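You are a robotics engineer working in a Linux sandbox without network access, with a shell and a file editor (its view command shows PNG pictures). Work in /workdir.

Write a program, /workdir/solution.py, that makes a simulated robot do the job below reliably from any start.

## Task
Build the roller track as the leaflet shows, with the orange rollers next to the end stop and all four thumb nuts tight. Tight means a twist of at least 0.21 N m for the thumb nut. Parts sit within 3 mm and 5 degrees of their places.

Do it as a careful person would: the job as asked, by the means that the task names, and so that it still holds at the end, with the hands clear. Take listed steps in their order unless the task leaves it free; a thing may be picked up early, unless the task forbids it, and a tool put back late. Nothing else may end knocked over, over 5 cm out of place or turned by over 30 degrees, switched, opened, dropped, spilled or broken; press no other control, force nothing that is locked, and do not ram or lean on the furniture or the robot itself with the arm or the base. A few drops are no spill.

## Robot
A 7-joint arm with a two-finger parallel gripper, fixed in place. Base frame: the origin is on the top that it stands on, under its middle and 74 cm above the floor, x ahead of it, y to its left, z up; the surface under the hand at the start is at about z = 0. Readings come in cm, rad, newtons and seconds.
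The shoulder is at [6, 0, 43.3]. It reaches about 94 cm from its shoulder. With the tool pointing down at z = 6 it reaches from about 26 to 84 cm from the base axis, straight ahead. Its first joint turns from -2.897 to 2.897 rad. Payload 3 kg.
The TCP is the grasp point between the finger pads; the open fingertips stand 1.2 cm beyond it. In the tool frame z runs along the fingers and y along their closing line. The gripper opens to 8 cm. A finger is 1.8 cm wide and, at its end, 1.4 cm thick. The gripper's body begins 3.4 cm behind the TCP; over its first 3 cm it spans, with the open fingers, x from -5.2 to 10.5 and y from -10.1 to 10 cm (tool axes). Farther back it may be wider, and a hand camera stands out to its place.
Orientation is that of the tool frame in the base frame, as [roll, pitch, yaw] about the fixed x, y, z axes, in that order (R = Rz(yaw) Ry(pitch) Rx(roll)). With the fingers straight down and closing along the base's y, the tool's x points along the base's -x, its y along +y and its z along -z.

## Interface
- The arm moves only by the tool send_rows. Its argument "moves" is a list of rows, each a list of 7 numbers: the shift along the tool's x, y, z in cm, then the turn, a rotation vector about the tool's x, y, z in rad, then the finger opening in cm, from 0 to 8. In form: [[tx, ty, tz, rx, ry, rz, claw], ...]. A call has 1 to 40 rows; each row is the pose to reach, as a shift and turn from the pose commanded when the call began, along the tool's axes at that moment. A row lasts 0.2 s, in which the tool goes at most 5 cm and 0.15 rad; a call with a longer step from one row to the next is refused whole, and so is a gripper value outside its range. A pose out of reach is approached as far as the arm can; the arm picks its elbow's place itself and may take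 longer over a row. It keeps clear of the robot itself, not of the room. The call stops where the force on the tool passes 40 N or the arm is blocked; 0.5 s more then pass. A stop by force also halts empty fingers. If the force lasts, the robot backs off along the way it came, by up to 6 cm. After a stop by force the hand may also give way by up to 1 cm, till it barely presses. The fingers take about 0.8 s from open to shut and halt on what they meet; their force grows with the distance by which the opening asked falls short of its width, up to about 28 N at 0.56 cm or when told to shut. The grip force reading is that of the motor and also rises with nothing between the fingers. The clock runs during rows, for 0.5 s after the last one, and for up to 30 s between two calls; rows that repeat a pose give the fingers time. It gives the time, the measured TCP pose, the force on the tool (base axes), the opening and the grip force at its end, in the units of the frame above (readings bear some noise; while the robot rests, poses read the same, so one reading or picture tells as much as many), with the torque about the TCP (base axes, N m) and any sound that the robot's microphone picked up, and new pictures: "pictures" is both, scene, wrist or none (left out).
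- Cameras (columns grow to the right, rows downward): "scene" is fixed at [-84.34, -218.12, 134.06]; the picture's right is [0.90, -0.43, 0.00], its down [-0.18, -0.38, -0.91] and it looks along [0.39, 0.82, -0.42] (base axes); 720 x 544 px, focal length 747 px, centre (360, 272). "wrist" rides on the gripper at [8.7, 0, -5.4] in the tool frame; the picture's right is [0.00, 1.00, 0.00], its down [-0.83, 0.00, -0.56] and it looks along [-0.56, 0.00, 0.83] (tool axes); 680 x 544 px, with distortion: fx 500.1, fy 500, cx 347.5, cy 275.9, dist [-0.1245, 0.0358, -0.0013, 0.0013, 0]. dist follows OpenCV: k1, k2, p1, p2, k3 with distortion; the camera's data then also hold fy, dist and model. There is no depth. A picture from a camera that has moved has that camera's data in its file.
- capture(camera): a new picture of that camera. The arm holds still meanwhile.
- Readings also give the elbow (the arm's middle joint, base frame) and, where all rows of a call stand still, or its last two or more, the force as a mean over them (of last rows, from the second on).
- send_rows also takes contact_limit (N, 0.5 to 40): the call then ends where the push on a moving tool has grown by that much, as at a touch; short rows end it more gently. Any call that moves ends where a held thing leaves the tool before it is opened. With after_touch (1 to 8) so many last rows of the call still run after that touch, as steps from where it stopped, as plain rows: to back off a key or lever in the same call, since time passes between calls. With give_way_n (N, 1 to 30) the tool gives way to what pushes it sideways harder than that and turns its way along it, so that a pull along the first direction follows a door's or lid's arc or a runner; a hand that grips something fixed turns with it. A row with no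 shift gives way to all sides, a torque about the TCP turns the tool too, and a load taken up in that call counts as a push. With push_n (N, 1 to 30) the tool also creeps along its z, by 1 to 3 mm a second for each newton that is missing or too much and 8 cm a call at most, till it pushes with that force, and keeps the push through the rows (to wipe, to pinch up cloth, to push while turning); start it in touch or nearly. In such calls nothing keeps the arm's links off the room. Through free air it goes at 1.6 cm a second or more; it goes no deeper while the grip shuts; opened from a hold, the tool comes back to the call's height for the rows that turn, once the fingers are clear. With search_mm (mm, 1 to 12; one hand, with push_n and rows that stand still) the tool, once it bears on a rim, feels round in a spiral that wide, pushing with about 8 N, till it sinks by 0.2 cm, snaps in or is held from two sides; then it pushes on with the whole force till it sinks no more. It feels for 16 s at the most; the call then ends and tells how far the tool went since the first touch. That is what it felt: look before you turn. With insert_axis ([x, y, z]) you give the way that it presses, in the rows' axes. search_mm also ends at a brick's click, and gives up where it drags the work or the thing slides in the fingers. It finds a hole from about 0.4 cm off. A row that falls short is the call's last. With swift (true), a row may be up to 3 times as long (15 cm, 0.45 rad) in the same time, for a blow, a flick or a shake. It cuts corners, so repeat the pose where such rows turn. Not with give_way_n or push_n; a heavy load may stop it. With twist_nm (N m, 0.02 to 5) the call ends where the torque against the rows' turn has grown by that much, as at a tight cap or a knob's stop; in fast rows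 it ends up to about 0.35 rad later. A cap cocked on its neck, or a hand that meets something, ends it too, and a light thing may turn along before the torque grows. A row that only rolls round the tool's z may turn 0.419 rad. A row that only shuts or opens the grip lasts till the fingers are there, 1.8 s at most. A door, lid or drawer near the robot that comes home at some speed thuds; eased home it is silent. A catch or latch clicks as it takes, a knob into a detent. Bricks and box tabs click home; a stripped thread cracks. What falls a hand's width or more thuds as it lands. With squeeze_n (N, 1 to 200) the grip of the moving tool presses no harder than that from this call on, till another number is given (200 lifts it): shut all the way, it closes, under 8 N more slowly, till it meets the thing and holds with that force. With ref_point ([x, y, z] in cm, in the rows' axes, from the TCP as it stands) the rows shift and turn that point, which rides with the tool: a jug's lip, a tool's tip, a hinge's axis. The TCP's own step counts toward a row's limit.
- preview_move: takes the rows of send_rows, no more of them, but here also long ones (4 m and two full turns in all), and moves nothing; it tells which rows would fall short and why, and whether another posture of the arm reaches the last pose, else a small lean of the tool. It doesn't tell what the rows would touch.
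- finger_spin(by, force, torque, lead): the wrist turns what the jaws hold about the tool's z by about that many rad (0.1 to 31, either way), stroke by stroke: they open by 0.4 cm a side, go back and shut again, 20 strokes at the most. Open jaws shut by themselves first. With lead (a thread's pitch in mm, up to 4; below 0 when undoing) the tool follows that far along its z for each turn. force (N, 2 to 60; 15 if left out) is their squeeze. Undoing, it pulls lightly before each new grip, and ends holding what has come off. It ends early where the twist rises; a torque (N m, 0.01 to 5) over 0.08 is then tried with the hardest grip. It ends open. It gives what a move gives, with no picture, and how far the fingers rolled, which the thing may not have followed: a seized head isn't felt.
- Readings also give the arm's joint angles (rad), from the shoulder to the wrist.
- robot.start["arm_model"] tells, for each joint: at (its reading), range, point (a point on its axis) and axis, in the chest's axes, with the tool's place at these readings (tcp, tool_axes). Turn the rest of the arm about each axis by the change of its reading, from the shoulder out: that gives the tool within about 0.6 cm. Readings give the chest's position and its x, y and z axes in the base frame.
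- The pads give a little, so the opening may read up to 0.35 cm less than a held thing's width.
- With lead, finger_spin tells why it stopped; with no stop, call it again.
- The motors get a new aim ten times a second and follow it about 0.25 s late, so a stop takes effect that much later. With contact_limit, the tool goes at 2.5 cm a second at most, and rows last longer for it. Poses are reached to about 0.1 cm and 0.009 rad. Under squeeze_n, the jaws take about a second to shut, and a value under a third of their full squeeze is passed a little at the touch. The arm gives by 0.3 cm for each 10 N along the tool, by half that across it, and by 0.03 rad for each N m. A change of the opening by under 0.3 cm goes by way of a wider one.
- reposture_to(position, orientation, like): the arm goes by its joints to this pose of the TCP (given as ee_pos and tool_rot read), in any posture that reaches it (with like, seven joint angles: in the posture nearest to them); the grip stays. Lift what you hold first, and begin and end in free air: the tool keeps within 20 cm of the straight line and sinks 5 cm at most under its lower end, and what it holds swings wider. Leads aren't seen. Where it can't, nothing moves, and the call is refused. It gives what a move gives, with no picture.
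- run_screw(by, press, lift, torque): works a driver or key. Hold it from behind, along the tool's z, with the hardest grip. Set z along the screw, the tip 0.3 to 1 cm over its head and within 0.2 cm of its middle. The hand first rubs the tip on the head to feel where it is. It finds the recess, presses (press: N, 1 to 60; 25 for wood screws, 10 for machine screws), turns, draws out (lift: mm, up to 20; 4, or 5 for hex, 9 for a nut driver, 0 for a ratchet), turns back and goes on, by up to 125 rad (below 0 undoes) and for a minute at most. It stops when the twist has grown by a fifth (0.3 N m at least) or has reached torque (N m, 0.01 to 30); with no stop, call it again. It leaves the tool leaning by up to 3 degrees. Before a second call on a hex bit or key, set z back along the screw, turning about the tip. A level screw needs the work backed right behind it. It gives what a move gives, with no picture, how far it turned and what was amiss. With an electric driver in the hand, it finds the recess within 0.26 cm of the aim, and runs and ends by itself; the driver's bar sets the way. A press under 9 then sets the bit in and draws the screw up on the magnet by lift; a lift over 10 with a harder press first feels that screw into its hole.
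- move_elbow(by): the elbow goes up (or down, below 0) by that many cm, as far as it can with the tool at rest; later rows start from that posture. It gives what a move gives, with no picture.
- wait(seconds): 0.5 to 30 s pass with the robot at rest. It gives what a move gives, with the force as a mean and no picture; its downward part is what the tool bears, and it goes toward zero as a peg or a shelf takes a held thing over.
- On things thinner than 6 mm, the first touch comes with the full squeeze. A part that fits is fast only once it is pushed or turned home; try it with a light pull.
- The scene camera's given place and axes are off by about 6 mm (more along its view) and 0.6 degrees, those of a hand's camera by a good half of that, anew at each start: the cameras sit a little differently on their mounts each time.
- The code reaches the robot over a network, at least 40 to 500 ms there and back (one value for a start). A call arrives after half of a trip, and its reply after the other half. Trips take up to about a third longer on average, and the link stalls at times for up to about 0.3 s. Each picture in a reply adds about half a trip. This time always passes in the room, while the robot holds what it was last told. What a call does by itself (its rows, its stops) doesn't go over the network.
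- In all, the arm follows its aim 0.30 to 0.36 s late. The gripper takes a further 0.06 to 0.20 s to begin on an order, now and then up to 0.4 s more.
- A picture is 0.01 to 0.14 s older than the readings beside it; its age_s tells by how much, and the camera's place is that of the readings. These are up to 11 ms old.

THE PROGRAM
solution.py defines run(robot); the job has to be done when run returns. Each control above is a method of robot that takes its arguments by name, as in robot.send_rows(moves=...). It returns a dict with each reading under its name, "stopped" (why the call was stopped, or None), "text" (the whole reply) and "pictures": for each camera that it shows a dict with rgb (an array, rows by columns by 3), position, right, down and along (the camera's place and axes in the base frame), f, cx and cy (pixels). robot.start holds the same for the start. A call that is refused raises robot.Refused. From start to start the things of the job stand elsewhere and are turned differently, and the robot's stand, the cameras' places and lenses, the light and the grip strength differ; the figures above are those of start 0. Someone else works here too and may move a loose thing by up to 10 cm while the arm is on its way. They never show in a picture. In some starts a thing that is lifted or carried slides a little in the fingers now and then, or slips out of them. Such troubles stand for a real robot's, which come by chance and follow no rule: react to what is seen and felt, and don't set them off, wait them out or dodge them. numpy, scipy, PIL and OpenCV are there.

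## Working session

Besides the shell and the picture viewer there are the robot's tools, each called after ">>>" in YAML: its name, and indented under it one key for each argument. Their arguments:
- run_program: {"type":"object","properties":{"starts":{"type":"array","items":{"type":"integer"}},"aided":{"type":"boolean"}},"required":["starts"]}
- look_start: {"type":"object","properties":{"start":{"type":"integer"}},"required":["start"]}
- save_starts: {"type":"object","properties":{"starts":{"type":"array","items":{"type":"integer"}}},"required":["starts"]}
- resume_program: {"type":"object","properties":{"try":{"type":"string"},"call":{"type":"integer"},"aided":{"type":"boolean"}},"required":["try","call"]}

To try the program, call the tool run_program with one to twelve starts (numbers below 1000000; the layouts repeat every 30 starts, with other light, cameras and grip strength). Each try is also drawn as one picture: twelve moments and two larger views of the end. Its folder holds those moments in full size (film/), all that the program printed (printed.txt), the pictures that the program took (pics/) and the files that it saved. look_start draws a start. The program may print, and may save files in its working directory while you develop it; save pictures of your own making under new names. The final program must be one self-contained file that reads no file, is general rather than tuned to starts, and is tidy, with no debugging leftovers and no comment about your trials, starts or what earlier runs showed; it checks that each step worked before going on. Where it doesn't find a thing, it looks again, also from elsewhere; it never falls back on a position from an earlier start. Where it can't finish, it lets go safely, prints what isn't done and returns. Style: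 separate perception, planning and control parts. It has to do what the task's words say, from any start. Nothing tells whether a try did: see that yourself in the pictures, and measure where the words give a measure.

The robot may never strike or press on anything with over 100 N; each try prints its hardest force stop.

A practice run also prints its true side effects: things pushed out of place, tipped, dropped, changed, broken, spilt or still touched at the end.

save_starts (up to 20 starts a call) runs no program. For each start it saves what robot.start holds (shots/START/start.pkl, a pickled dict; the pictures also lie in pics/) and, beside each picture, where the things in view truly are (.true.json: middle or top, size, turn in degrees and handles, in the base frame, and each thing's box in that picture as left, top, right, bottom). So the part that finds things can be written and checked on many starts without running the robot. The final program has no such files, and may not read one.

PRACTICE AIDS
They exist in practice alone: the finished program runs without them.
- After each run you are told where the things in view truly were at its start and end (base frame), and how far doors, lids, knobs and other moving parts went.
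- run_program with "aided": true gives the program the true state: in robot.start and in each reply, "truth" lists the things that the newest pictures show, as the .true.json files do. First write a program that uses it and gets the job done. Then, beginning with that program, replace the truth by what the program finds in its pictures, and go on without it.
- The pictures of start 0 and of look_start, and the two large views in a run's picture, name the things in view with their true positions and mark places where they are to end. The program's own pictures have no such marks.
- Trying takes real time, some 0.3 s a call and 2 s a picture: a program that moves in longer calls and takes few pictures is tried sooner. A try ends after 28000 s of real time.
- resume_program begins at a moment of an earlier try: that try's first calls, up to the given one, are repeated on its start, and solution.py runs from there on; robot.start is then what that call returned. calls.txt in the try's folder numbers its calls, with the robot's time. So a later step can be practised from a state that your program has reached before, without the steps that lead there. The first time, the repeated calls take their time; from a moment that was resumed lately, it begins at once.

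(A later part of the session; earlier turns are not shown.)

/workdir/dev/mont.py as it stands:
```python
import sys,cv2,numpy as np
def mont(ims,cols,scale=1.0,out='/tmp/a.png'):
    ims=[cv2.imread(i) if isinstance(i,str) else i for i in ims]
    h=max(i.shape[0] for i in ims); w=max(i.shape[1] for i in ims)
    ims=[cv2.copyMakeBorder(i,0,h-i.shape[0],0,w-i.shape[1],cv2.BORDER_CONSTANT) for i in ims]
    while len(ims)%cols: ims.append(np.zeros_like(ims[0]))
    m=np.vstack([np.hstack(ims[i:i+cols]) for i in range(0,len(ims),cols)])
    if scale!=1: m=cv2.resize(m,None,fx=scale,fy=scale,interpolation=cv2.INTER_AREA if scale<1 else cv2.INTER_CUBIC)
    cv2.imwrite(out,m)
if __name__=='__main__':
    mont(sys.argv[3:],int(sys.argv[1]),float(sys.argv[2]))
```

```bash
cd /workdir; cat src/30_kin.py src/35_route.py
```

```text
# =============================================================================
# Planning: the arm's postures
# =============================================================================

class Kinematics:
    """Forward and inverse kinematics, for many postures at a time."""

    def __init__(self, start):
        model = start["arm_model"]
        chest = shift(*start["chest position"])
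        chest[:3, :3] = np.array(start["chest axes"]).T
        self.rest = np.array(model["at"])
        self.low, self.high = np.array(model["range"]).T
        self.points = apply(chest, model["point"])
        axes = np.array(model["axis"]) @ chest[:3, :3].T
        self.axes = axes / np.linalg.norm(axes, axis=1, keepdims=True)
        self.crosses = np.array([np.cross(np.eye(3), axis) for axis in self.axes])
        tool = shift(*model["tcp"])
        tool[:3, :3] = Rotation.from_matrix(np.array(model["tool_axes"]).T).as_matrix()
        self.tool = chest @ tool
        self.base = np.eye(4)

    def forward(self, joints):
        """Tool poses, and a point on and the direction of each joint's axis."""
        angles = (joints - self.rest)[:, :, None, None]
        turns = np.eye(3) + np.sin(angles) * self.crosses + (1 - np.cos(angles)) * (self.crosses @ self.crosses)
        links = np.tile(np.eye(4), (len(joints), 7, 1, 1))
        links[:, :, :3, :3] = turns
        links[:, :, :3, 3] = self.points - np.einsum("njab,jb->nja", turns, self.points)
        links[:, 0] = self.base @ links[:, 0]
        for joint in range(1, 7):
            links[:, joint] = links[:, joint - 1] @ links[:, joint]
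        points = np.einsum("njab,jb->nja", links[:, :, :3, :3], self.points) + links[:, :, :3, 3]
        return links[:, 6] @ self.tool, points, np.einsum("njab,jb->nja", links[:, :, :3, :3], self.axes)

    def solve(self, goals, joints, rounds=12, tidy=False):
        """Joint angles for the goals, found from those given, and which of them arrive."""
        lever = 30.0
        for count in range(rounds, -1, -1):
            tools, points, axes = self.forward(joints)
            rotations = Rotation.from_matrix(goals[:, :3, :3] @ tools[:, :3, :3].transpose(0, 2, 1))
            errors = np.hstack([(goals[:, :3, 3] - tools[:, :3, 3]) / lever, rotations.as_rotvec()])
            arrived = np.abs(errors).max(1) < 1e-3
            if count == 0 or (arrived.all() and not tidy):
                return joints, arrived
            jacobians = np.concatenate([np.cross(axes, tools[:, None, :3, 3] - points) / lever, axes], 2)
            inverses = jacobians @ np.linalg.inv(jacobians.transpose(0, 2, 1) @ jacobians + 1e-4 * np.eye(6))
            steps = np.einsum("nja,na->nj", inverses, errors)
            if tidy and count > 5:
                wish = self._comfort_step(joints)
                steps += wish - np.einsum("nja,nka,nk->nj", inverses, jacobians, wish)
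            steps /= np.maximum(1.0, np.abs(steps).max(1, keepdims=True) / 0.4)
            joints = np.clip(joints + steps, self.low, self.high)

    def _comfort_step(self, joints):
        """Leads away from the joints' ends and keeps the elbow upright."""
        wish = np.clip(self.low + 0.45 - joints, 0, None) - np.clip(joints - self.high + 0.45, 0, None)
        wish[:, 2] -= 0.3 * joints[:, 2]
        return wish

    def slack(self, joints):
        """How far the tightest joint is from its end."""
        return np.minimum(joints - self.low, self.high - joints).min(-1)

    def postures(self, goal, near):
        """The different postures that reach a pose, the most comfortable first."""
        x, y, _ = apply(inverse(self.base), goal[:3, 3]) - self.points[0]
        seeds = [[np.arctan2(y, x), 0.5, 0.0, 2.2, wrist, 0.5, roll]
                 for wrist in (0.0, -2.3, 2.3) for roll in (-2.8, -0.8, 1.2)]
        joints, arrived = self.solve(np.tile(goal, (len(seeds) + 1, 1, 1)), np.vstack([near, seeds]), 30, True)
        found = []
        for posture in sorted(joints[arrived & (self.slack(joints) > 0.08)], key=lambda q: self.effort(q, near)):
            if all(np.abs(posture - other).max() > 0.4 for other in found):
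                found.append(posture)
        return found

    def effort(self, joints, near):
        return (0.15 * np.abs(joints - near).max() + 0.4 * abs(joints[2]) + 0.1 * abs(joints[4])
                + 4 * max(0.0, 0.35 - self.slack(joints)))

    def follow(self, joints, path):
        """The postures along a path of tool poses, or None if the arm cannot keep to it."""
        result = []
        for goal in path:
            found, arrived = self.solve(goal[None], joints[None])
            if not arrived[0] or self.slack(found[0]) < 0.04 or np.abs(found[0] - joints).max() > 0.35:
                return None
            joints = found[0]
            result.append(joints)
        return np.array(result)

# =============================================================================
# Planning: ways that keep clear of things
# =============================================================================

TIGHT, ROOMY, WIDE = 0.08, 0.7, 2.2  # clearances: beside a part, on a straight way, on a swing of the joints


def stacked(solids):
    return tuple(np.array(column) for column in zip(*solids))


def extents(poses, halves, roundings):
    """Half sizes of upright boxes round the given ones."""
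    return np.einsum("...ab,...b->...a", np.abs(poses[..., :3, :3]), halves) + roundings[..., None]


def separation(first, second):
    """A lower bound on the distances between pairs of boxes; below zero where they overlap."""
    (first_poses, first_halves, first_roundings), (second_poses, second_halves, second_roundings) = first, second
    turns = first_poses[:, :3, :3].transpose(0, 2, 1) @ second_poses[:, :3, :3]
    centres = np.einsum("nba,nb->na", first_poses[:, :3, :3], second_poses[:, :3, 3] - first_poses[:, :3, 3])
    there = centres
    for _ in range(4):
        here = np.clip(there, -first_halves, first_halves)
        local = np.clip(np.einsum("nba,nb->na", turns, here - centres), -second_halves, second_halves)
        there = centres + np.einsum("nab,nb->na", turns, local)
    own, other = np.broadcast_to(np.eye(3), turns.shape), turns.transpose(0, 2, 1)
    axes = np.concatenate([own, other, np.cross(own[:, :, None], other[:, None]).reshape(-1, 9, 3),
                           (there - here)[:, None]], 1)
    lengths = np.linalg.norm(axes, axis=2)
    gaps = (np.abs(np.einsum("nka,na->nk", axes, centres)) - np.einsum("nka,na->nk", np.abs(axes), first_halves)
            - np.einsum("nka,na->nk", np.abs(axes @ turns), second_halves))
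    return np.where(lengths > 1e-6, gaps / (lengths + 1e-12), -np.inf).max(1) - first_roundings - second_roundings


class Space:
    """A set of obstacles."""
    HORIZON = 3.0

    def __init__(self, solids):
        self.boxes = stacked(solids)
        self.extents = extents(*self.boxes)

    def room(self, poses, solids):
        """For each pose, the clearance of solids that ride on it."""
        own, halves, roundings = stacked(solids)
        moved = np.array(poses)[:, None] @ own
        apart = (np.abs(moved[:, :, None, :3, 3] - self.boxes[0][:, :3, 3])
                 - extents(moved, halves, roundings)[:, :, None] - self.extents)
        pose, solid, obstacle = np.nonzero(apart.max(-1) < self.HORIZON)
        result = np.full(len(moved), self.HORIZON)
        np.minimum.at(result, pose, separation((moved[pose, solid], halves[solid], roundings[solid]),
                                               [column[obstacle] for column in self.boxes]))
        return result


def along(start, corners, stride=1.0):
    """Poses along the straight lines from a pose through some corners."""
    return [pose for first, second in zip([start, *corners], corners) for pose in straight_path(first, second, stride)]


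@dataclass
class Leg:
    """A straight move to a pose or, with a posture, a swing of the joints."""
    pose: np.ndarray
    posture: np.ndarray = None


@dataclass
class Route:
    legs: list
    joints: np.ndarray


class Router:
    """Plans moves of the tool, with the solids that ride on it, among obstacles."""

    def __init__(self, kinematics, space, solids):
        self.kinematics, self.space, self.solids = kinematics, space, solids

    def clear(self, start, corners, margin):
        return self.space.room(along(start, corners), self.solids).min() >= margin

    def arm_clear(self, postures):
        """Whether the forearm and the wrist, taken as a row of balls, keep clear."""
        points = self.kinematics.forward(postures[::2])[1]
        balls = [shift(*(share * elbow + (1 - share) * wrist))
                 for elbow, wrist in points[:, [3, 5]] for share in (0.0, 0.25, 0.5)]
        return self.space.room(balls, [box(NOTHING, (14, 14, 14), 7.0)]).min() > 0

    def follow(self, joints, start, corners):
        """The posture after straight moves through some corners, or None if the arm cannot make them."""
        if not corners:
            return joints
        postures = self.kinematics.follow(joints, along(start, corners, 2.5))
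        return postures[-1] if postures is not None and self.arm_clear(postures) else None

    def route(self, joints, start, goal, then=()):
        """A route to the goal that leaves the arm able to go on through the corners in then, or None."""
        postures = self.kinematics.postures(goal, joints)
        postures = [posture for posture in postures if self.follow(posture, goal, then) is not None]
        if not postures or self.space.room([goal], self.solids)[0] < TIGHT:
            return None
        for corners in itertools.islice(self._straight_ways(start, goal), 5):
            end = self.follow(joints, start, corners)
            if end is not None and self.follow(end, goal, then) is not None:
                return Route([Leg(corner) for corner in corners], end)
        return self._swing(joints, start, postures, goal)

    def _straight_ways(self, start, goal):
        """Lists of corners: up, across, and down again; each way is taken as low as it can be."""
        if self.clear(start, [goal], ROOMY if distance(start, goal) > 2 else TIGHT):
            yield [goal]
        step = step_between(start, goal)
        angle = np.linalg.norm(step[3:])
        rotations = [step[3:] / 2] + ([step[3:] / 2 * (1 - 2 * np.pi / angle)] if angle > 1.2 else [])
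        middle = (start[:3, 3] + goal[:3, 3]) / 2
        for via_x, rotation in itertools.product((middle[0], 0.0), rotations):
            for height in max(start[2, 3], goal[2, 3]) + np.array([0, 1, 2, 3.5, 5, 7, 10, 14, 20, 28]):
                first, last = (raised(pose, height - pose[2, 3]) for pose in (start, goal))
                via = start @ turn(*rotation)
                via[:3, 3] = via_x, middle[1], height
                across = [last] if via_x == middle[0] and np.linalg.norm(rotation) < 1.4 else [via, last]
                if not (self.clear(start, [first], TIGHT) and self.clear(last, [goal], TIGHT)):
                    break
                if self.clear(first, across, ROOMY):
                    yield [first, *across, goal]
                    break

    def _ways_out(self, joints, pose):
        """Short ways from a pose into free air: their length, their corners and the posture after them."""
        ways = []
        for rise, share in itertools.product((0, 3, 6, 10, 15, 22), (0.0, 0.4, 0.8)):
            first = raised(pose, min(rise, 3))
            last = shift(-share * pose[0, 3], -0.3 * share * pose[1, 3], rise) @ pose
            corners = [first, last] if share else [last]
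            if self.space.room([last], self.solids)[0] > WIDE and self.clear(pose, corners, TIGHT):
                ways.append((distance(pose, last), corners, self.follow(joints, pose, corners)))
        return [way for way in ways if way[2] is not None]

    def _swing(self, joints, start, postures, goal):
        """A route that changes the arm's posture in free air."""
        leaving = self._ways_out(joints, start)
        for posture in postures:
            pairs = itertools.product(leaving, self._ways_out(posture, goal))
            for (_, out, first), (_, back, last) in sorted(pairs, key=lambda pair: pair[0][0] + pair[1][0]):
                swing = np.linspace(first, last, 30)
                tools = self.kinematics.forward(swing)[0]
                if self.space.room(tools, self.solids).min() > WIDE - 0.4 and self.arm_clear(swing):
                    return Route([*map(Leg, out), Leg(back[-1], last), *map(Leg, [*back[:-1], goal])], posture)
        return None
```

```bash
cd /workdir; cat src/40_plan.py; cat dev/plantest.py
```

```text
# =============================================================================
# Planning: views, grips and pushes
# =============================================================================

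CAMERA_PITCH = 0.598
LEAFLET_BACK, LEAFLET_TRAVEL = 13.7, 4.3
FIRST_TURN = 2.5


def viewpoints(target, range_, mount, base, yaws=(np.pi, 0.0, np.pi / 2, -np.pi / 2)):
    """Tool poses that put a target in the middle of the picture, the steepest views first."""
    outward = np.subtract(target, base[:3, 3]) * [1, 1, 0]
    axis = np.cross(outward / np.linalg.norm(outward), UP)
    for slant, yaw in itertools.product((0.0, 0.25, 0.5, -0.25), yaws):
        pose = turn(*(slant * axis)) @ pointing_down(0, 0, 0, yaw) @ turn(y=CAMERA_PITCH)
        camera = pose @ mount
        yield shift(*(target - range_ * camera[:3, 2] - camera[:3, 3])) @ pose


@dataclass
class Grip:
    """The tool's pose on a part, the opening on the way there, and how little it is liked."""
    pose: np.ndarray
    opening: float
    cost: float


def grip_on(thing, offset, height, yaw, pitch=0.0, roll=0.0):
    return thing.pose @ pointing_down(offset, 0, height, yaw) @ turn(y=pitch) @ turn(x=roll)


def roller_grips(roller):
    """Beside a close neighbour the opening is narrow, and the hand a little higher and aside."""
    return [Grip(grip_on(roller, 0, max(height, 1.6 + 2.5 * abs(roll) - roller.place[2]), yaw, roll=roll) @ shift(y=aside),
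                 opening, 3 * abs(roll) + height + 0.1 * (opening < 4))
            for yaw in (np.pi, 0) for roll in (0, -0.12, 0.12, -0.25, 0.25, -0.4, 0.4) for height in (0.1, 0.35)
            for opening, aside in ((4.6, 0), (3.1, 0), (3.1, -0.1), (3.1, 0.1))]


def stop_grips(stop):
    return [Grip(grip_on(stop, 1.5 * np.cos(yaw), 2.0, yaw), 2.6, 0.0) for yaw in (np.pi, 0)]


def bar_grips(bar):
    """The grip is off the middle, with the nearer hole in the camera's sight."""
    return [Grip(grip_on(bar, offset * np.cos(yaw), height, yaw, roll=roll), opening,
                 0.1 * abs(offset - 11.5) + 0.7 * (height - 0.7) + 3 * abs(roll) + 0.2 * (4.2 - opening))
            for offset in (11.5, 10, 13) for height in (0.7, 1.0, 1.25) for yaw in (np.pi, 0)
            for roll in (0, -0.07, 0.07, -0.13, 0.13) for opening in (4.2, 3.0)]


def nut_grips(nut):
    """The pads take the nut between them, with the fingertips just above its lower face."""
    grips = []
    for yaw, pitch, height in itertools.product(np.radians(np.arange(0, 360, 15)),
                                                (0, -0.25, 0.25, -0.5, 0.5, -0.8, 0.8), (-0.5, -0.1)):
        tips = 0.5 * np.cos(pitch) + 0.9 * abs(np.sin(pitch))
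        pose = grip_on(nut, 0, height + tips, yaw, pitch) @ shift(z=0.5 - FINGERTIP)
        grips += [Grip(pose, opening, 3 * abs(pitch) + height + 0.2 * (5 - opening)) for opening in (5.0, 3.5)]
    return grips


GRIPS = {STEEL_ROLLER: roller_grips, ORANGE_ROLLER: roller_grips, STOP: stop_grips, BAR: bar_grips, NUT: nut_grips}


def in_hand(tool, pose):
    """A part's pose in the tool's axes once the pads have centred it and squared it up."""
    held = inverse(tool) @ pose
    across = np.array([0.0, np.copysign(1.0, held[1, 1]), 0.0])
    up = held[:3, 2] * [1, 0, 1]
    up /= np.linalg.norm(up)
    held[:3, :3] = np.c_[np.cross(across, up), across, up]
    held[1, 3] = 0.0
    return held


def release_opening(kind):
    return kind.width + (0.45 if kind in ROLLERS else 0.9)


@dataclass
class Transfer:
    """How a part gets from where it lies to a seat."""
    thing: Thing
    grip: Grip
    hover: np.ndarray
    lift: list
    seat: Seat
    goal: np.ndarray


@dataclass
class Drag:
    """How a part is drawn over the table by the tips of the shut fingers."""
    thing: Thing
    hover: np.ndarray
    touch: np.ndarray
    end: np.ndarray


class Planner:
    """Plans from the arm's present posture, on the bench as it is known."""

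    def __init__(self, kinematics, bench, joints, pose):
        self.kinematics, self.bench, self.joints, self.pose = kinematics, bench, joints, pose

    def router(self, solids, without=None):
        return Router(self.kinematics, Space(self.bench.obstacles(without)), solids)

    def route(self, goal, solids, then=()):
        return self.router(solids).route(self.joints, self.pose, goal, then)

    def grips(self, thing, margin=TIGHT, standing_for=None):
        """The grips on a part that touch nothing else, the best first."""
        space, result = Space(self.bench.obstacles(standing_for or thing)), []
        grips = GRIPS[thing.kind](thing)
        for opening in {grip.opening for grip in grips}:
            chosen = [grip for grip in grips if grip.opening == opening]
            poses = [grip.pose for grip in chosen]
            fits = Space(thing.solids).room(poses, PALM) > TIGHT
            rooms = np.minimum(space.room(poses, PALM), space.room([raised(pose, 0.3) for pose in poses], fingers(opening)))
            fits &= space.room(poses, fingers(opening)) > TIGHT
            for grip, room in zip(itertools.compress(chosen, fits), rooms[fits]):
                if room > margin:
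                    grip.cost += max(0.0, 0.6 - room) + 0.03 * np.linalg.norm(step_between(self.pose, grip.pose)[3:])
                    result.append(grip)
        return sorted(result, key=lambda grip: grip.cost)

    def goals(self, seat, held, without, margin=TIGHT):
        """The poses of a held part on its seat that leave room for the hand and that the arm reaches."""
        space, solids = Space(self.bench.obstacles(without)), hand(release_opening(seat.kind))
        poses = [seat.pose @ turn(z=2 * np.pi * k / seat.kind.symmetry) for k in range(seat.kind.symmetry)]
        for pose in sorted(poses, key=lambda pose: np.linalg.norm(step_between(self.pose, pose @ inverse(held))[3:])):
            tool = pose @ inverse(held)
            if seat.built_in and tool[2, 2] > -0.98:
                return
            if (space.room([raised(tool, rise) for rise in (0.1, 1, 2, 3, 4)], solids).min() > margin
                    and self.kinematics.postures(tool, self.joints)):
                yield pose

    def carry(self, seat, goal, held, joints, start, without=None):
        """The route of a held part to just above its seat."""
        tool = goal @ inverse(held)
        above = raised(tool, seat.entry + 0.9)
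        then = [tool, tool @ turn(z=FIRST_TURN)] if seat.kind is NUT and seat.built_in else [tool]
        solids = hand(seat.kind.width) + placed(held, seat.kind.solids)
        return self.router(solids, without).route(joints, start, above, then)

    def transfer(self, things, seats):
        """The best way to bring one of the parts to one of the seats, or None."""
        options = sorted(((thing, grip) for thing in things for grip in self.grips(thing)), key=lambda pair: pair[1].cost)
        failures = 0
        for thing, grip in options:
            held = in_hand(grip.pose, thing.pose)
            targets = list(itertools.islice(((seat, goal) for seat in seats for goal in self.goals(seat, held, thing)), 6))
            if not targets or not self.kinematics.postures(grip.pose, self.joints):
                continue
            lift = self._lift(thing, grip, held)
            arrival = lift and self._approach(grip.pose, hand(grip.opening), lift, thing)
            for seat, goal in targets if arrival else []:
                if self.carry(seat, goal, held, arrival[1], lift[-1], thing):
                    return Transfer(thing, grip, arrival[0], lift, seat, goal)
            failures += bool(lift)
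            if failures > 40:
                break
        return None

    def _lift(self, thing, grip, held):
        """Corners that take a part up and, where something is above it, out from under that."""
        router = self.router(hand(thing.kind.width) + placed(held, thing.kind.solids), thing)
        free = raised(grip.pose, 3.2 if thing.kind is STOP else 1.2)
        outward = self.kinematics.base[:3, 0]
        for aside in [NOTHING, -4 * grip.pose[:3, 2], *(amount * outward for amount in (2, 4, 7))]:
            corners = [shift(*aside) @ free, shift(*(aside + 7 * UP)) @ free]
            if router.clear(free, corners, TIGHT):
                return [free, corners[0], raised(corners[0], 2.0)]
        return None

    def _approach(self, touch, solids, then, thing):
        """A pose to look from before the hand goes down, and the posture at the end of then; or None."""
        for rise in (8.0, 5.5):
            hover = touch @ shift(z=-rise)
            if self.router(solids, thing).clear(hover, [touch], TIGHT):
                router = self.router(solids)
                route = router.route(self.joints, self.pose, hover, [touch, *then])
                if route:
                    return hover, router.follow(route.joints, hover, [touch, *then])
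        return None

    def _can_be_taken(self, thing, standing_for, seats):
        """Whether a part that lay like this would have a comfortable grip."""
        for grip in self.grips(thing, 0.35, standing_for)[:12]:
            held = in_hand(grip.pose, thing.pose)
            if (any(True for seat in seats for _ in self.goals(seat, held, standing_for))
                    and all(self.kinematics.postures(grip.pose @ shift(z=-rise), self.joints) for rise in (0, 5.5))):
                return True
        return False

    def parking(self, nut):
        """Free places on the table, past the ends of the bars, where a nut is easy to take."""
        poses = [level(x, side * y, LOOKS[NUT].usual_height) for x in (-14, -17, -20) for side in (-1, 1) for y in range(26, 50, 3)]
        rooms = Space(self.bench.obstacles(nut)).room([raised(pose, 3.2) for pose in poses], [box(NOTHING, (2, 2, 0))])
        others = Space(self.bench.parts(nut) + self.bench.fixtures).room(poses, [box(NOTHING, (5, 5, 1), 0.5)])
        reaches = np.linalg.norm([pose[:2, 3] - apply(self.kinematics.base, self.kinematics.points[0])[:2] for pose in poses], axis=1)
        free = itertools.compress(poses, (rooms > 2.9) & (others > 1.5) & (reaches > 36) & (reaches < 68))
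        return [Seat("parking place", NUT, pose, 0.3, built_in=False)
                for pose in sorted(free, key=lambda pose: distance(pose, nut.pose))[:4]]

    def drag(self, things, seats):
        """The shortest drag after which one of the parts can be taken, or None."""
        steps = [np.array([x, y, 0.0]) for x in (0, -1, 1, -2, 2, -3, 3, -4.5, 4.5, -6, 6, 8) for y in range(-18, 19, 3) if x or y]
        for step, thing in itertools.product(sorted(steps, key=np.linalg.norm), things):
            moved = Thing(thing.kind, shift(*step) @ thing.pose)
            way = [raised(pose, 0.35) for pose in straight_path(thing.pose, moved.pose)]
            rooms = Space(self.bench.obstacles(thing)).room([raised(thing.pose, 0.35), *way], thing.kind.solids)
            if rooms.min() >= min(rooms[0] - 0.02, 0.3) and self._can_be_taken(moved, thing, seats):
                drag = self._press(thing, step)
                if drag:
                    return drag
        return None

    def _press(self, thing, step):
        """Where and how the fingertips can press on a part for the whole of a drag."""
        offsets = (0, -4, 4, -8, 8, -11, 11, -14, 14, -18, 18) if thing.kind is BAR else (0,)
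        options = []
        for offset, yaw, pitch in itertools.product(offsets, np.arange(8) * np.pi / 4, (0, -0.3, 0.3, -0.55, 0.55)):
            edge_of_tips = shift(0.9 * np.sign(pitch), 0, -FINGERTIP)
            touch = grip_on(thing, offset, thing.kind.height / 2, yaw, pitch) @ edge_of_tips
            options.append((0.05 * abs(offset) + 2 * abs(pitch), touch))
        poses = np.array([touch for _, touch in options])
        space = Space(self.bench.obstacles(thing))
        rooms = np.min([space.room(shift(*(share * step)) @ poses, hand(0.0)) for share in np.linspace(0, 1, 6)], 0)
        rooms = np.minimum(rooms, Space(thing.solids).room(poses, PALM))
        for _, touch in sorted(itertools.compress(options, rooms > 0.4), key=lambda option: option[0])[:30]:
            end = shift(*step) @ touch
            arrival = self._approach(touch, hand(0.0), [end, end @ shift(z=-4)], thing)
            if arrival:
                return Drag(thing, arrival[0], touch, end)
        return None

    def leaflet_push(self):
        """Tool poses before and after a push with both fingertips that leaves room for the hand on the far rail."""
        leaflet = self.bench.leaflet
        skew = abs(np.sin(heading(leaflet.pose)))
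        if leaflet.place[0] - STUD_ALONG * skew > LEAFLET_BACK - 0.4:
            return None
        height = 7.2
        touch = (level(leaflet.place[0] + height * LEAFLET_RUN / LEAFLET_HEIGHT, leaflet.place[1], height)
                 @ pointing_down(0, 0, 0, np.pi) @ turn(y=-0.35) @ shift(0.9, 0, -FINGERTIP))
        travel = np.clip(LEAFLET_BACK + 0.3 - leaflet.place[0], 0.5, LEAFLET_TRAVEL)
        return shift(x=-1.5) @ touch, shift(x=travel) @ touch

    def stroke(self, pose, solids, most):
        """How far the tool can roll from a pose, up to the given angle in its direction."""
        router, joints, angle = self.router(solids), self.joints, 0.0
        while abs(angle) < abs(most):
            here, angle = pose @ turn(z=angle), angle + np.copysign(0.3, most)
            there = pose @ turn(z=angle)
            joints = router.follow(joints, here, [there]) if router.clear(here, [there], TIGHT) else None
            if joints is None or self.kinematics.slack(joints) < min(0.15, self.kinematics.slack(self.joints) - 0.03):
                return angle - np.copysign(0.3, most)
        return angle


import sys; sys.path.insert(0,'/workdir/dev')
from data import *
L=pickle.load(open('/workdir/dev/layouts.pkl','rb'))
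st=pickle.load(open('/workdir/shots/0/start.pkl','rb'))
def world(k):
    B,yaw,yf,T=L[k]; cal=Calibration(base=B); K=Kinematics(st); K.base=B
    b=Bench(cal,True,(-60,60))
    for y,kd in zip([27.65,31.9,36.45,40.7,45.25,-28.75,-33.25,-37.55,-41.95],'sssossoss'):
        b.loose.append(Thing(STEEL_ROLLER if kd=='s' else ORANGE_ROLLER,level(0.5,y,2.35))); b.fixtures+=placed(level(.5,y,0),CRADLE)
    b.loose.append(Thing(STOP,level(-14.5,-34.05,4.35,np.pi/2))); b.fixtures+=placed(level(-14.5,-34.05,0,np.pi/2),HOLDER)
    b.leaflet=Thing(LEAFLET,level(10.0,0,0))
    for t in T:
        if 'bar' in t['name']: b.loose.append(Thing(BAR,level(*t['p'][:2],.85,t['a'])))
        if 'nut' in t['name']: b.loose.append(Thing(NUT,level(*t['p'][:2],.75)))
    return K,b
def play(k,verbose=False):
    K,b=world(k); pose=pointing_down(0,0,25,np.pi); q=K.postures(pose,K.rest)[0]; out=[]; T0=time.time()
    S=dict(q=q,pose=pose)
    P=lambda:Planner(K,b,S['q'],S['pose'])
    def mv(r,tag):
        if r is None: out.append('!'+tag); return False
        if any(l.posture is not None for l in r.legs): out.append('~'+tag)
        S['q'],S['pose']=r.joints,r.legs[-1].pose; return True
    def line(corners):
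        q=K.follow(S['q'],along(S['pose'],corners,2.5))
        if q is None: out.append('!line')
        else: S['q']=q[-1]
        S['pose']=corners[-1]
    def do(t):
        mv(P().route(t.hover,hand(t.grip.opening),[t.grip.pose,*t.lift]),'a'); line([t.grip.pose,*t.lift]); b.loose.remove(t.thing)
        held=in_hand(t.grip.pose,t.thing.pose); mv(P().carry(t.seat,t.goal,held,S['q'],S['pose']),'C')
        tool=t.goal@inverse(held); line([tool,raised(tool,3)])
        if t.seat.built_in: b.built[t.seat]=Thing(t.seat.kind,t.seat.pose)
        else: b.loose.append(Thing(t.seat.kind,t.seat.pose))
        lean=np.arccos(-t.grip.pose[2,2])
        out.append(t.seat.kind.name[0]+('' if t.seat.built_in else 'P')+('(%.2f)'%lean if lean>.01 else ''))
    for n in [n for n in b.of_kind(NUT) if abs(n.place[0])<8 and abs(n.place[1])<25]:
        t=P().transfer([n],P().parking(n))
        if t: do(t)
        else: out.append('!park')
    for seat in seats_in_order(-1):
        if seat.kind is BAR and seat.pose[0,3]>0:
            pp=P().leaflet_push(); mv(P().route(pp[0],hand(8),[pp[1]]),'L'); b.leaflet.pose=level(14,0,0)
        for a in range(4):
            things=b.of_kind(seat.kind)
            if not things: break
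            t=P().transfer(things,[seat])
            if t: do(t); break
            if seat.kind is NUT:
                t=next((t for t in (P().transfer([n],P().parking(n)) for n in things) if t),None)
                if t: do(t); continue
            d=P().drag(things,[seat]) if seat.kind in(BAR,NUT) else None
            if not d: out.append('FAIL '+seat.name+str([x.place.round(1) for x in things])); b.loose.remove(things[0]); break
            mv(P().route(d.hover,hand(0),[d.touch,d.end]),'d'); line([d.touch,d.end,d.end@shift(z=-4)])
            s=d.end[:3,3]-d.touch[:3,3]; out.append('D(%.0f,%.0f|s%.0f p%.1f)'%(s[0],s[1],(inverse(d.thing.pose)@d.touch)[0,3],np.arccos(-d.touch[2,2]))); d.thing.pose=shift(*s)@d.thing.pose
    print(k,' '.join(out),'%.0fs'%(time.time()-T0),flush=True)
if __name__=='__main__':
    for k in map(int,sys.argv[1:]): play(k)
```

```bash
cd /workdir; cat dev/data.py dev/survey_run.py dev/layouts.py; cat solution.py | tail -80; ls runs | tail -50
```

```text
import sys,pickle,glob,os,time
import numpy as np
np.set_printoptions(precision=2,suppress=True,linewidth=170)
src=''.join(open(f).read() for f in sorted(glob.glob('/workdir/src/*.py')))
open('/tmp/sol.py','w').write(src); sys.path.insert(0,'/tmp'); sys.path.insert(0,'/workdir/dev')
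from sol import *
from mont import mont
RUNS=sorted(glob.glob('/workdir/runs/01[45]_start*'),key=lambda r:int(r.split('start')[1]))
def pose_of(o):
    P=shift(*o['ee_pos']); P[:3,:3]=Rotation.from_euler('xyz',o['tool_rot']).as_matrix(); return P
def load(run):
    D=pickle.load(open(run+'/log.pkl','rb')); cal=Calibration()
    V={l['name']:View(l['pic'],pose_of(l['o']),8.0,cal) for l in D['log']}
    T={}
    for l in D['log']:
        for t in l['truth']: T[(t['name'],tuple(np.round(np.array(t['centre'])/2)))]=t
    U=[]
    for t in T.values():
        if not any(u['name']==t['name'] and np.linalg.norm(np.array(u['centre'])-t['centre'])<0.5 for u in U): U.append(t)
    return V,cal,D['F'],U,D['start']
def draw(view,things,reach=3,blockers=(),crop=None,scale=1,gain=1.4):
    im=np.clip(view.rgb[:,:,::-1]*gain,0,255).astype(np.uint8); im=cv2.resize(im,None,fx=scale,fy=scale,interpolation=cv2.INTER_CUBIC)
    for t in things:
        P,n,px,f=view.edges(t.kind.outline,t.pose,reach,blockers)
        if not len(P): continue
        P=P[:,:3]
        uv=view.project(apply(t.pose,P)); e=np.abs(((px-uv)*n).sum(1))
        for u,ok,ee in zip(uv,f,e): cv2.circle(im,tuple(np.round((u+.5)*scale-.5).astype(int)),1,(0,255,0) if ok and ee<1.8 else (0,0,255),-1)
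    if crop: x,y,w,h=[int(c*scale) for c in crop]; im=im[y:y+h,x:x+w]
    return im
def setup(run):
    V,cal,F,U,st=load(run)
    cal.base=inverse(spot_frame([V['first']]))
    hi=[V[k] for k in('mid','right','left','leaf')]
    cal.base=inverse(fit(FRAME,np.eye(4),hi,(1,1,0,0,0,.03),14).pose)@cal.base
    allv=hi+[v for k,v in V.items() if k.startswith('cal')]
    sup=calibrate(allv)
    B=cal.base@shift(*cal.tool_offset)
    for t in U: t['p']=apply(B,t['centre']); t['a']=np.radians(t['yaw'])+heading(B)
    return V,cal,U,st,allv
def compare(things,U,name):
    out=[]
    for t in things:
        c=[u for u in U if name in u['name']]; u=min(c,key=lambda u:np.linalg.norm(u['p']-t.place)); d=t.place-u['p']
        out.append('%.2f:'%t.support+('(%.2f %.2f %.2f)'%tuple(d) if np.linalg.norm(d)<1.2 else 'X(%.0f %.0f %.0f)'%tuple(t.place)))
    return '%s[%d] '%(name,len([u for u in U if name in u['name']]))+' '.join(out)

def wire(view,im,solids,col=(255,0,255)):
    for sd in solids:
        c=corners(sd)
        for i in range(8):
            for k in (1,2,4):
                if not i&k:
                    p=view.project(np.linspace(c[i],c[i|k],20)); p=p[(np.abs(p)<1500).all(1)]
                    if len(p)>1: cv2.polylines(im,[np.round(p).astype(np.int32)],False,col,1)
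    return im
import pickle
def pose_of(o):
    P=shift(*o['ee_pos']); P[:3,:3]=Rotation.from_euler('xyz',o['tool_rot']).as_matrix(); return P
def run(robot):
    K=Kinematics(robot.start); S={'o':robot.start}; log=[]
    p=robot.start['pictures']['wrist']; cam=shift(*p['position']); cam[:3,:3]=np.array([p['right'],p['down'],p['along']]).T
    mount=inverse(pose_of(robot.start))@cam
    def line(G,gap=8.0,stride=4.0,tag=None):
        T=pose_of(S['o']); rows=[[*map(float,step_between(T,P)),gap] for P in straight_path(T,G,stride,0.12)]
        S['o']=o=robot.send_rows(moves=rows+rows[-1:])
        if tag: print(tag,np.round(step_between(G,pose_of(o)),2).tolist(),np.round(o['joint angles'],2).tolist(),o['stopped'],'reach' in o['text'],o['t'])
    def jump(G,pick=0,tag=None,f=None):
        qs=K.postures(G,np.array(S['o']['joint angles']))
        if f: qs=[q for q in qs if f(q)]
        if not qs: print('no posture',np.round(G[:3,3])); return False
        q=qs[pick]
        try: S['o']=o=robot.reposture_to(position=G[:3,3].tolist(),orientation=Rotation.from_matrix(G[:3,:3]).as_euler('xyz').tolist(),like=q.tolist())
        except robot.Refused as e: print('refused',np.round(G[:3,3]),np.round(q,2),str(e)[:200]); return False
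        d=np.abs(q-o['joint angles']).max()
        if tag or d>0.5 or o['stopped']: print(tag,'jump',np.round(G[:3,3]).tolist(),np.round(q,2).tolist(),'dq %.2f'%d,o['stopped'],o['t'])
        return True
    def shot(name):
        r=robot.capture(camera='wrist'); log.append(dict(name=name,pic=r['pictures']['wrist'],o={k:v for k,v in S['o'].items() if k not in('pictures','truth','arm_model')},truth=r.get('truth')))
        return r.get('truth')
    def view(target,dist,yaw,pitch):
        R=pointing_down(0,0,0,yaw)@turn(y=pitch); C=R@mount
        return shift(*(np.array(target)-C[:3,2]*dist-C[:3,3]))@R
    line(raised(pose_of(S['o']),12))
    jump(view((38,0,0),60,np.pi,0.598)); tr=shot('first')
    tr=tr['things'] if isinstance(tr,dict) else tr
    rs=[t for t in tr if 'roller' in t['name']]
    yaw=np.radians(rs[0]['yaw']+90); yaw=(yaw+np.pi/2)%np.pi-np.pi/2; yaw=round(yaw/(np.pi/4))*np.pi/4
    ys=np.array([apply(turn(z=-yaw),t['centre'])[1] for t in rs])
    offs=np.array([27.65,31.9,36.45,40.7,45.25,-28.75,-33.25,-37.55,-41.95])
    yf=min([-10.55,-0.55,4.45,14.45,24.45],key=lambda y:np.abs(ys[:,None]-y-offs).min(1).sum())
    F=turn(z=yaw)@shift(39.95,yf,0)
    V=lambda *a:F@view(*a)
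    for name,G in [('mid',V((-5,0,0),46,np.pi,0.598)),('right',V((-6,-30,0),46,np.pi,0.598)),
                   ('leaf',V((14,0,8),42,np.pi,0.2)),('left',V((-6,33,0),46,np.pi,0.598))]:
        if jump(G): shot(name)
    G=V((-20,42,0),46,np.pi,0.598)
    if yf>10: G=V((-20,44,0),46,np.pi*1.5,0.25)
    if jump(G): shot('nuts')
    e=-1 if yf>0 else 1
    jump(F@pointing_down(0,17.5*e,30,np.pi))
    for y in (0.5,1,1.5,2) :
        if jump(F@pointing_down(0,17.5*e,14,y*np.pi)): shot('cal%g'%y)
    jump(F@pointing_down(0,17.5*e,22,np.pi))
    for y in (1,1+0.5*e):
        if jump(F@pointing_down(0,-17.5*e,14,y*np.pi)): shot('calb%g'%y)
    for y,n in ((36,'rackA'),(-35,'rackB')):
        jump(F@pointing_down(0,0,24,np.pi))
        if jump(V((0,y,2.4),26,np.pi,0.598)): shot(n)
        if jump(F@pointing_down(0.55,27.65 if y>0 else -28.75,12,np.pi)): shot(n+'h')
    if jump(F@pointing_down(-14.45,-34.05,17,np.pi*1.5)): shot('stoph')
    pickle.dump(dict(F=F,log=log,start={k:v for k,v in robot.start.items() if k!='truth'}),open('log.pkl','wb'))
    if TEST:
        jump(F@pointing_down(0,-30,25,np.pi)); jump(F@pointing_down(0,-42,12,np.pi),tag='a')
        for y in (-18,0,18,45,0,-42,18): line(F@pointing_down(0,y,12,np.pi),tag='l%d'%y)
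        jump(F@pointing_down(0,0,28,np.pi))
        if jump(pointing_down(28,0,19,np.pi/2),tag='flip',f=lambda q:abs(q[4])>1.5):
            for x,z in ((28,14),(25,11),(27,8),(28,18)): line(pointing_down(x,0,z+3,np.pi/2),tag='f%d'%z)
TEST=False
import sys,json,glob,pickle; sys.path.insert(0,'/workdir/dev')
from data import *
def layout(k):
    T=[]
    def add(L):
        for t in L:
            if not any(u['name']==t['name'] and np.linalg.norm(np.array(u['centre'])-t['centre'])<0.5 for u in T): T.append(dict(t))
    for f in glob.glob(f'/workdir/shots/{k}/pics/*.true.json'):
        d=json.load(open(f)); add(d['things'] if isinstance(d,dict) else d)
    for r in RUNS:
        if int(r.split('start')[1])==k:
            for l in pickle.load(open(r+'/log.pkl','rb'))['log']: add(l['truth'])
    yaw=-np.pi/4 if k in (12,14,16,18,22) else 0.0
    rs=[t for t in T if 'roller' in t['name']]
    ys=np.array([apply(turn(z=-yaw),t['centre'])[1] for t in rs])
    offs=np.array([27.65,31.9,36.45,40.7,45.25,-28.75,-33.25,-37.55,-41.95])
    yf=min([-10.55,-0.55,4.45,14.45,24.45],key=lambda y:np.abs(ys[:,None]-y-offs).min(1).sum())
    B=inverse(turn(z=yaw)@shift(40,yf,0))
    for t in T: t['p']=apply(B,t['centre']); t['a']=np.radians(t['yaw'])-yaw
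    return B,yaw,yf,T
if __name__=='__main__':
    L={}
    for k in range(30):
        B,yaw,yf,T=L[k]=layout(k)
        f=lambda n,ang=False:' '.join('(%.1f,%.1f%s)'%(t['p'][0],t['p'][1],',%.0f'%((np.degrees(t['a'])%180)-90) if ang else '') for t in T if n in t['name'])
        print(k,'R' if yaw else '',yf,'B',f('bar',True),'N',f('nut'),'L',f('leaflet',True))
    pickle.dump(L,open('/workdir/dev/layouts.pkl','wb'))
            steps /= np.maximum(1.0, np.abs(steps).max(1, keepdims=True) / 0.4)
            joints = np.clip(joints + steps, self.low, self.high)

    def _comfort_step(self, joints):
        """Leads away from the joints' ends and keeps the elbow upright."""
        wish = np.clip(self.low + 0.45 - joints, 0, None) - np.clip(joints - self.high + 0.45, 0, None)
        wish[:, 2] -= 0.3 * joints[:, 2]
        return wish

    def slack(self, joints):
        """How far the tightest joint is from its end."""
        return np.minimum(joints - self.low, self.high - joints).min(-1)

    def postures(self, goal, near):
        """The different postures that reach a pose, the most comfortable first."""
        x, y, _ = apply(inverse(self.base), goal[:3, 3]) - self.points[0]
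        seeds = [[np.arctan2(y, x), 0.5, 0.0, 2.2, wrist, 0.5, roll]
                 for wrist in (0.0, -2.3, 2.3) for roll in (-2.8, -0.8, 1.2)]
        joints, arrived = self.solve(np.tile(goal, (len(seeds) + 1, 1, 1)), np.vstack([near, seeds]), 30, True)
        found = []
        for posture in sorted(joints[arrived & (self.slack(joints) > 0.08)], key=lambda q: self.effort(q, near)):
            if all(np.abs(posture - other).max() > 0.4 for other in found):
                found.append(posture)
        return found

    def effort(self, joints, near):
        return (0.15 * np.abs(joints - near).max() + 0.4 * abs(joints[2]) + 0.1 * abs(joints[4])
                + 4 * max(0.0, 0.35 - self.slack(joints)))

    def follow(self, joints, path):
        """The postures along a path of tool poses, or None if the arm cannot keep to it."""
        result = []
        for goal in path:
            found, arrived = self.solve(goal[None], joints[None])
            if not arrived[0] or self.slack(found[0]) < 0.04 or np.abs(found[0] - joints).max() > 0.35:
                return None
            joints = found[0]
            result.append(joints)
        return np.array(result)

import pickle
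def pose_of(o):
    P=shift(*o['ee_pos']); P[:3,:3]=Rotation.from_euler('xyz',o['tool_rot']).as_matrix(); return P
def run(robot):
    K=Kinematics(robot.start); S={'o':robot.start}; log=[]
    def line(G,gap=8.0,stride=2.0,tag=None,**kw):
        T=pose_of(S['o']); q0=np.array(S['o']['joint angles']); path=straight_path(T,G,stride,0.12); rows=[[*map(float,step_between(T,P)),gap] for P in path]
        pv=robot.preview_move(moves=rows)
        S['o']=o=robot.send_rows(moves=rows+rows[-1:],**kw)
        log.append((tag,q0,T,G,{k:v for k,v in o.items() if k not in('pictures','truth')},pv['text']))
        return o
    def jump(G,f=None):
        qs=K.postures(G,np.array(S['o']['joint angles']))
        if f: qs=[q for q in qs if f(q)]
        q=qs[0]; q0=np.array(S['o']['joint angles']); T=pose_of(S['o'])
        try: S['o']=o=robot.reposture_to(position=G[:3,3].tolist(),orientation=Rotation.from_matrix(G[:3,:3]).as_euler('xyz').tolist(),like=q.tolist())
        except robot.Refused as e: print('refused',str(e)[:200]); return False
        log.append(('jump',q0,T,G,{k:v for k,v in o.items() if k not in('pictures','truth')},str(np.round(q,2))))
    D=pointing_down; h=np.pi/2
    bars=[t for t in robot.start['truth'] if 'bar' in t['name']]
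    b=max(bars,key=lambda t:t['centre'][0]); a=np.radians(b['yaw']%180); c=np.array(b['centre'])
    for s in (18.5,16.1):
        g=c+s*np.array([np.cos(a),np.sin(a),0])
        jump(D(g[0],g[1],14,a+np.pi)); line(D(g[0],g[1],5,a+np.pi),3.4); o=line(D(g[0],g[1],1.9,a+np.pi),3.4,.6,contact_limit=8)
        f0=robot.wait(seconds=1)
        S['o']=robot.send_rows(moves=[[0,0,0,0,0,0,0]]*3)
        line(D(g[0],g[1],6,a+np.pi),0,1); f=robot.wait(seconds=2)
        tr=[t for t in robot.capture(camera='scene')['truth'] if 'bar' in t['name']]
        print(s,f['finger_force'],np.round(np.array(f['mean force'])-f0['mean force'],2),np.round(np.array(f['torque'])-f0['torque'],2),[(t['centre'],t.get('tilt')) for t in tr if t['centre'][0]>23])
        line(D(g[0],g[1],1.9,a+np.pi),0,.6,contact_limit=8); S['o']=robot.send_rows(moves=[[0,0,0,0,0,0,3.4]]*2); line(D(g[0],g[1],14,a+np.pi),3.4)
    jump(D(40,0,14,h),lambda q:abs(q[4])<1)
    for p in [(36,0,14),(33,0,14),(31,0,14),(29,0,14),(27,0,14),(27,0,9),(27,-10,12),(40,-10,12),(40,10,12),(31.3,10,12),(31.3,-1.7,10)]: line(D(*p,h),tag='A')
    for y in (1,2,1,0,-1,0): line(D(31.3,-1.7,10,h+y*h),tag='Ar')
    line(D(36,-1.7,13,h),tag='A')
    jump(D(31.3,-1.7,12,h),lambda q:abs(q[4])>2)
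    line(D(31.3,-1.7,10,h),tag='B')
    for y in (1,2,1,0,-1,0): line(D(31.3,-1.7,10,h+y*h),tag='Br')
    for p in [(27,-1.7,9),(27,10,9),(27,25,9),(27,0,12),(27,0,18),(44,0,13),(44,20,13),(31,0,13)]: line(D(*p,h),tag='C')
    print(list(S['o'].keys()))
    pickle.dump(log,open('log.pkl','wb'))
003_start3
004_start3
005_start3
006_start13
007_start3
008_start3
009_start3
010_start3
011_start33
011_start63
011_start93
012_start63
013_start123
013_start153
013_start33
013_start93
014_start1
014_start12
014_start4
015_start13
015_start16
015_start17
015_start18
015_start19
015_start20
015_start23
015_start27
015_start3
015_start9
016_start30
016_start60
```

```bash
cd /workdir; export OMP_NUM_THREADS=1; python -c "import sys; sys.path.insert(0,'dev'); import data"; (python dev/plantest.py $(seq 0 2 29) > /tmp/p0.txt 2>&1 &) ; sleep 1; python dev/plantest.py $(seq 1 2 29) > /tmp/p1.txt 2>&1; sleep 20; cat /tmp/p0.txt /tmp/p1.txt | sort -n
```

```text
0 s s s s s s s o o ~a e ~d D(-1,3|s-0 p0.0) ~a ~C g(0.13) D(0,9|s-18 p0.0) ~C g ~a ~C t 9s
1 s s s s s s s o o ~a e ~L ~a ~C g D(-2,0|s-0 p0.0) ~C g(0.13) ~a t t t ~C t 9s
2 s s s s s s s o o ~a e ~L g D(-3,0|s0 p0.0) ~C g(0.13) ~a t t t tP(0.25) ~C t 11s
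3 s s s s s s s o o e ~a ~C g(0.07) ~d D(-2,0|s-0 p0.0) ~a g(0.13) ~a t t ~a ~C t FAIL thumb nut on the right near stud[array([-22.8,  21.8,   0.8])] 29s
4 tP s s s s s s s o o e ~a ~C g D(-3,3|s4 p0.0) g ~C t t t ~C tP(0.50) t 9s
5 s s s s s s s o o ~a e ~a ~C g ~a g(0.13) ~C t !line t t t 8s
6 s s s s s s s o o e D(1,-6|s-14 p0.6) ~a ~C g(0.13) ~d D(-4,-6|s18 p0.0) ~a g t t tP(0.25) ~C t 12s
7 tP s s s s s s s o o e ~a ~C g(0.07) D(0,3|s0 p0.0) g(0.13) t t 7s
8 s s s s s s s o o ~a e ~d D(-3,0|s-0 p0.0) ~a ~C g(0.13) D(0,6|s-18 p0.0) g ~a ~C t t 9s
9 tP(0.25) s s s s s s s o o e D(0,-9|s-14 p0.6) ~a ~C g ~d D(-4,-3|s0 p0.0) ~C g(0.13) ~a t t t t 12s
10 tP s s s s s s s o o e g g(0.07) t t ~C t tP(0.50) t 7s
11 s s s s s s s o o e ~d D(0,3|s14 p0.0) ~C g(0.07) ~d D(0,9|s0 p0.0) D(0,3|s0 p0.0) D(-1,0|s0 p0.0) ~C g(0.07) ~a ~C t 18s
12 s s s s s s s o o e g ~a g ~a ~C t ~C t t tP(0.50) t 11s
13 tP s s s s s s s o o ~a e ~a g D(-4,3|s0 p0.0) g(0.07) ~a ~C t t t t 8s
14 s s s s s s s o o ~a ~C e ~a g ~d D(-2,0|s0 p0.0) ~a ~C g(0.13) ~a t t t tP(0.25) t 11s
15 s s s s s s s o o e ~d D(-4,-3|s11 p0.0) g(0.13) D(0,9|s-18 p0.6) g t t 9s
16 s s s s s s s o o ~a ~C e ~a ~C g ~d D(-2,0|s0 p0.0) ~C g(0.07) ~a ~C t t t tP(0.25) t 12s
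17 s s s s s s s o o e ~d D(0,-3|s18 p0.0) ~C g(0.07) ~d D(0,-3|s0 p0.0) g(0.07) ~C t t t tP(0.25) t 11s
18 s s s s s s s o o ~a ~C e ~a ~C g(0.13) ~d D(-1,0|s0 p0.0) ~a ~C g t t t ~C t 12s
19 tP s s s s s s s o o ~C e ~L ~a ~C g(0.07) D(-2,0|s-0 p0.0) ~C g(0.07) ~a ~C t !line t t t 11s
20 tP s s s s s s s o o e ~d D(-1,-6|s14 p0.0) ~C g(0.07) ~a g(0.07) t t t t 16s
21 tP s s s s s s s o o e D(0,3|s-18 p0.0) ~C g ~d D(-6,0|s14 p0.3) ~C g(0.07) ~a t t t 11s
22 s s s s s s s o o ~a ~C e ~a ~C g ~d D(-3,0|s0 p0.0) g(0.13) ~a ~C t t t 10s
23 s s s s s s s o o ~a e ~L ~a ~C g ~C g(0.13) ~a t t t tP(0.25) !line t 11s
24 tP(0.25) s s s s s s s o o ~a e ~L ~a ~C g D(-2,0|s-0 p0.0) ~C g(0.13) t t t 9s
25 s s s s s s s o o ~a e ~a g ~a ~C g(0.13) ~a ~C t 10s
26 tP s s s s s s s o o e ~a ~C g ~a !line g(0.07) ~a ~C t ~C t 7s
27 tP s s s s s s s o o ~a e ~a g D(-3,3|s0 p0.0) g ~a ~C t !line t t t 13s
28 tP s s s s s s s o o e ~d D(0,-6|s18 p0.0) ~C g(0.07) D(0,6|s-18 p0.0) D(-1,0|s-11 p0.0) ~C g ~C t t 16s
29 tP s s s s s s s o o e ~d D(0,6|s-18 p0.0) ~a ~C g D(-4,-3|s0 p0.0) g(0.07) ~a t t 13s
```

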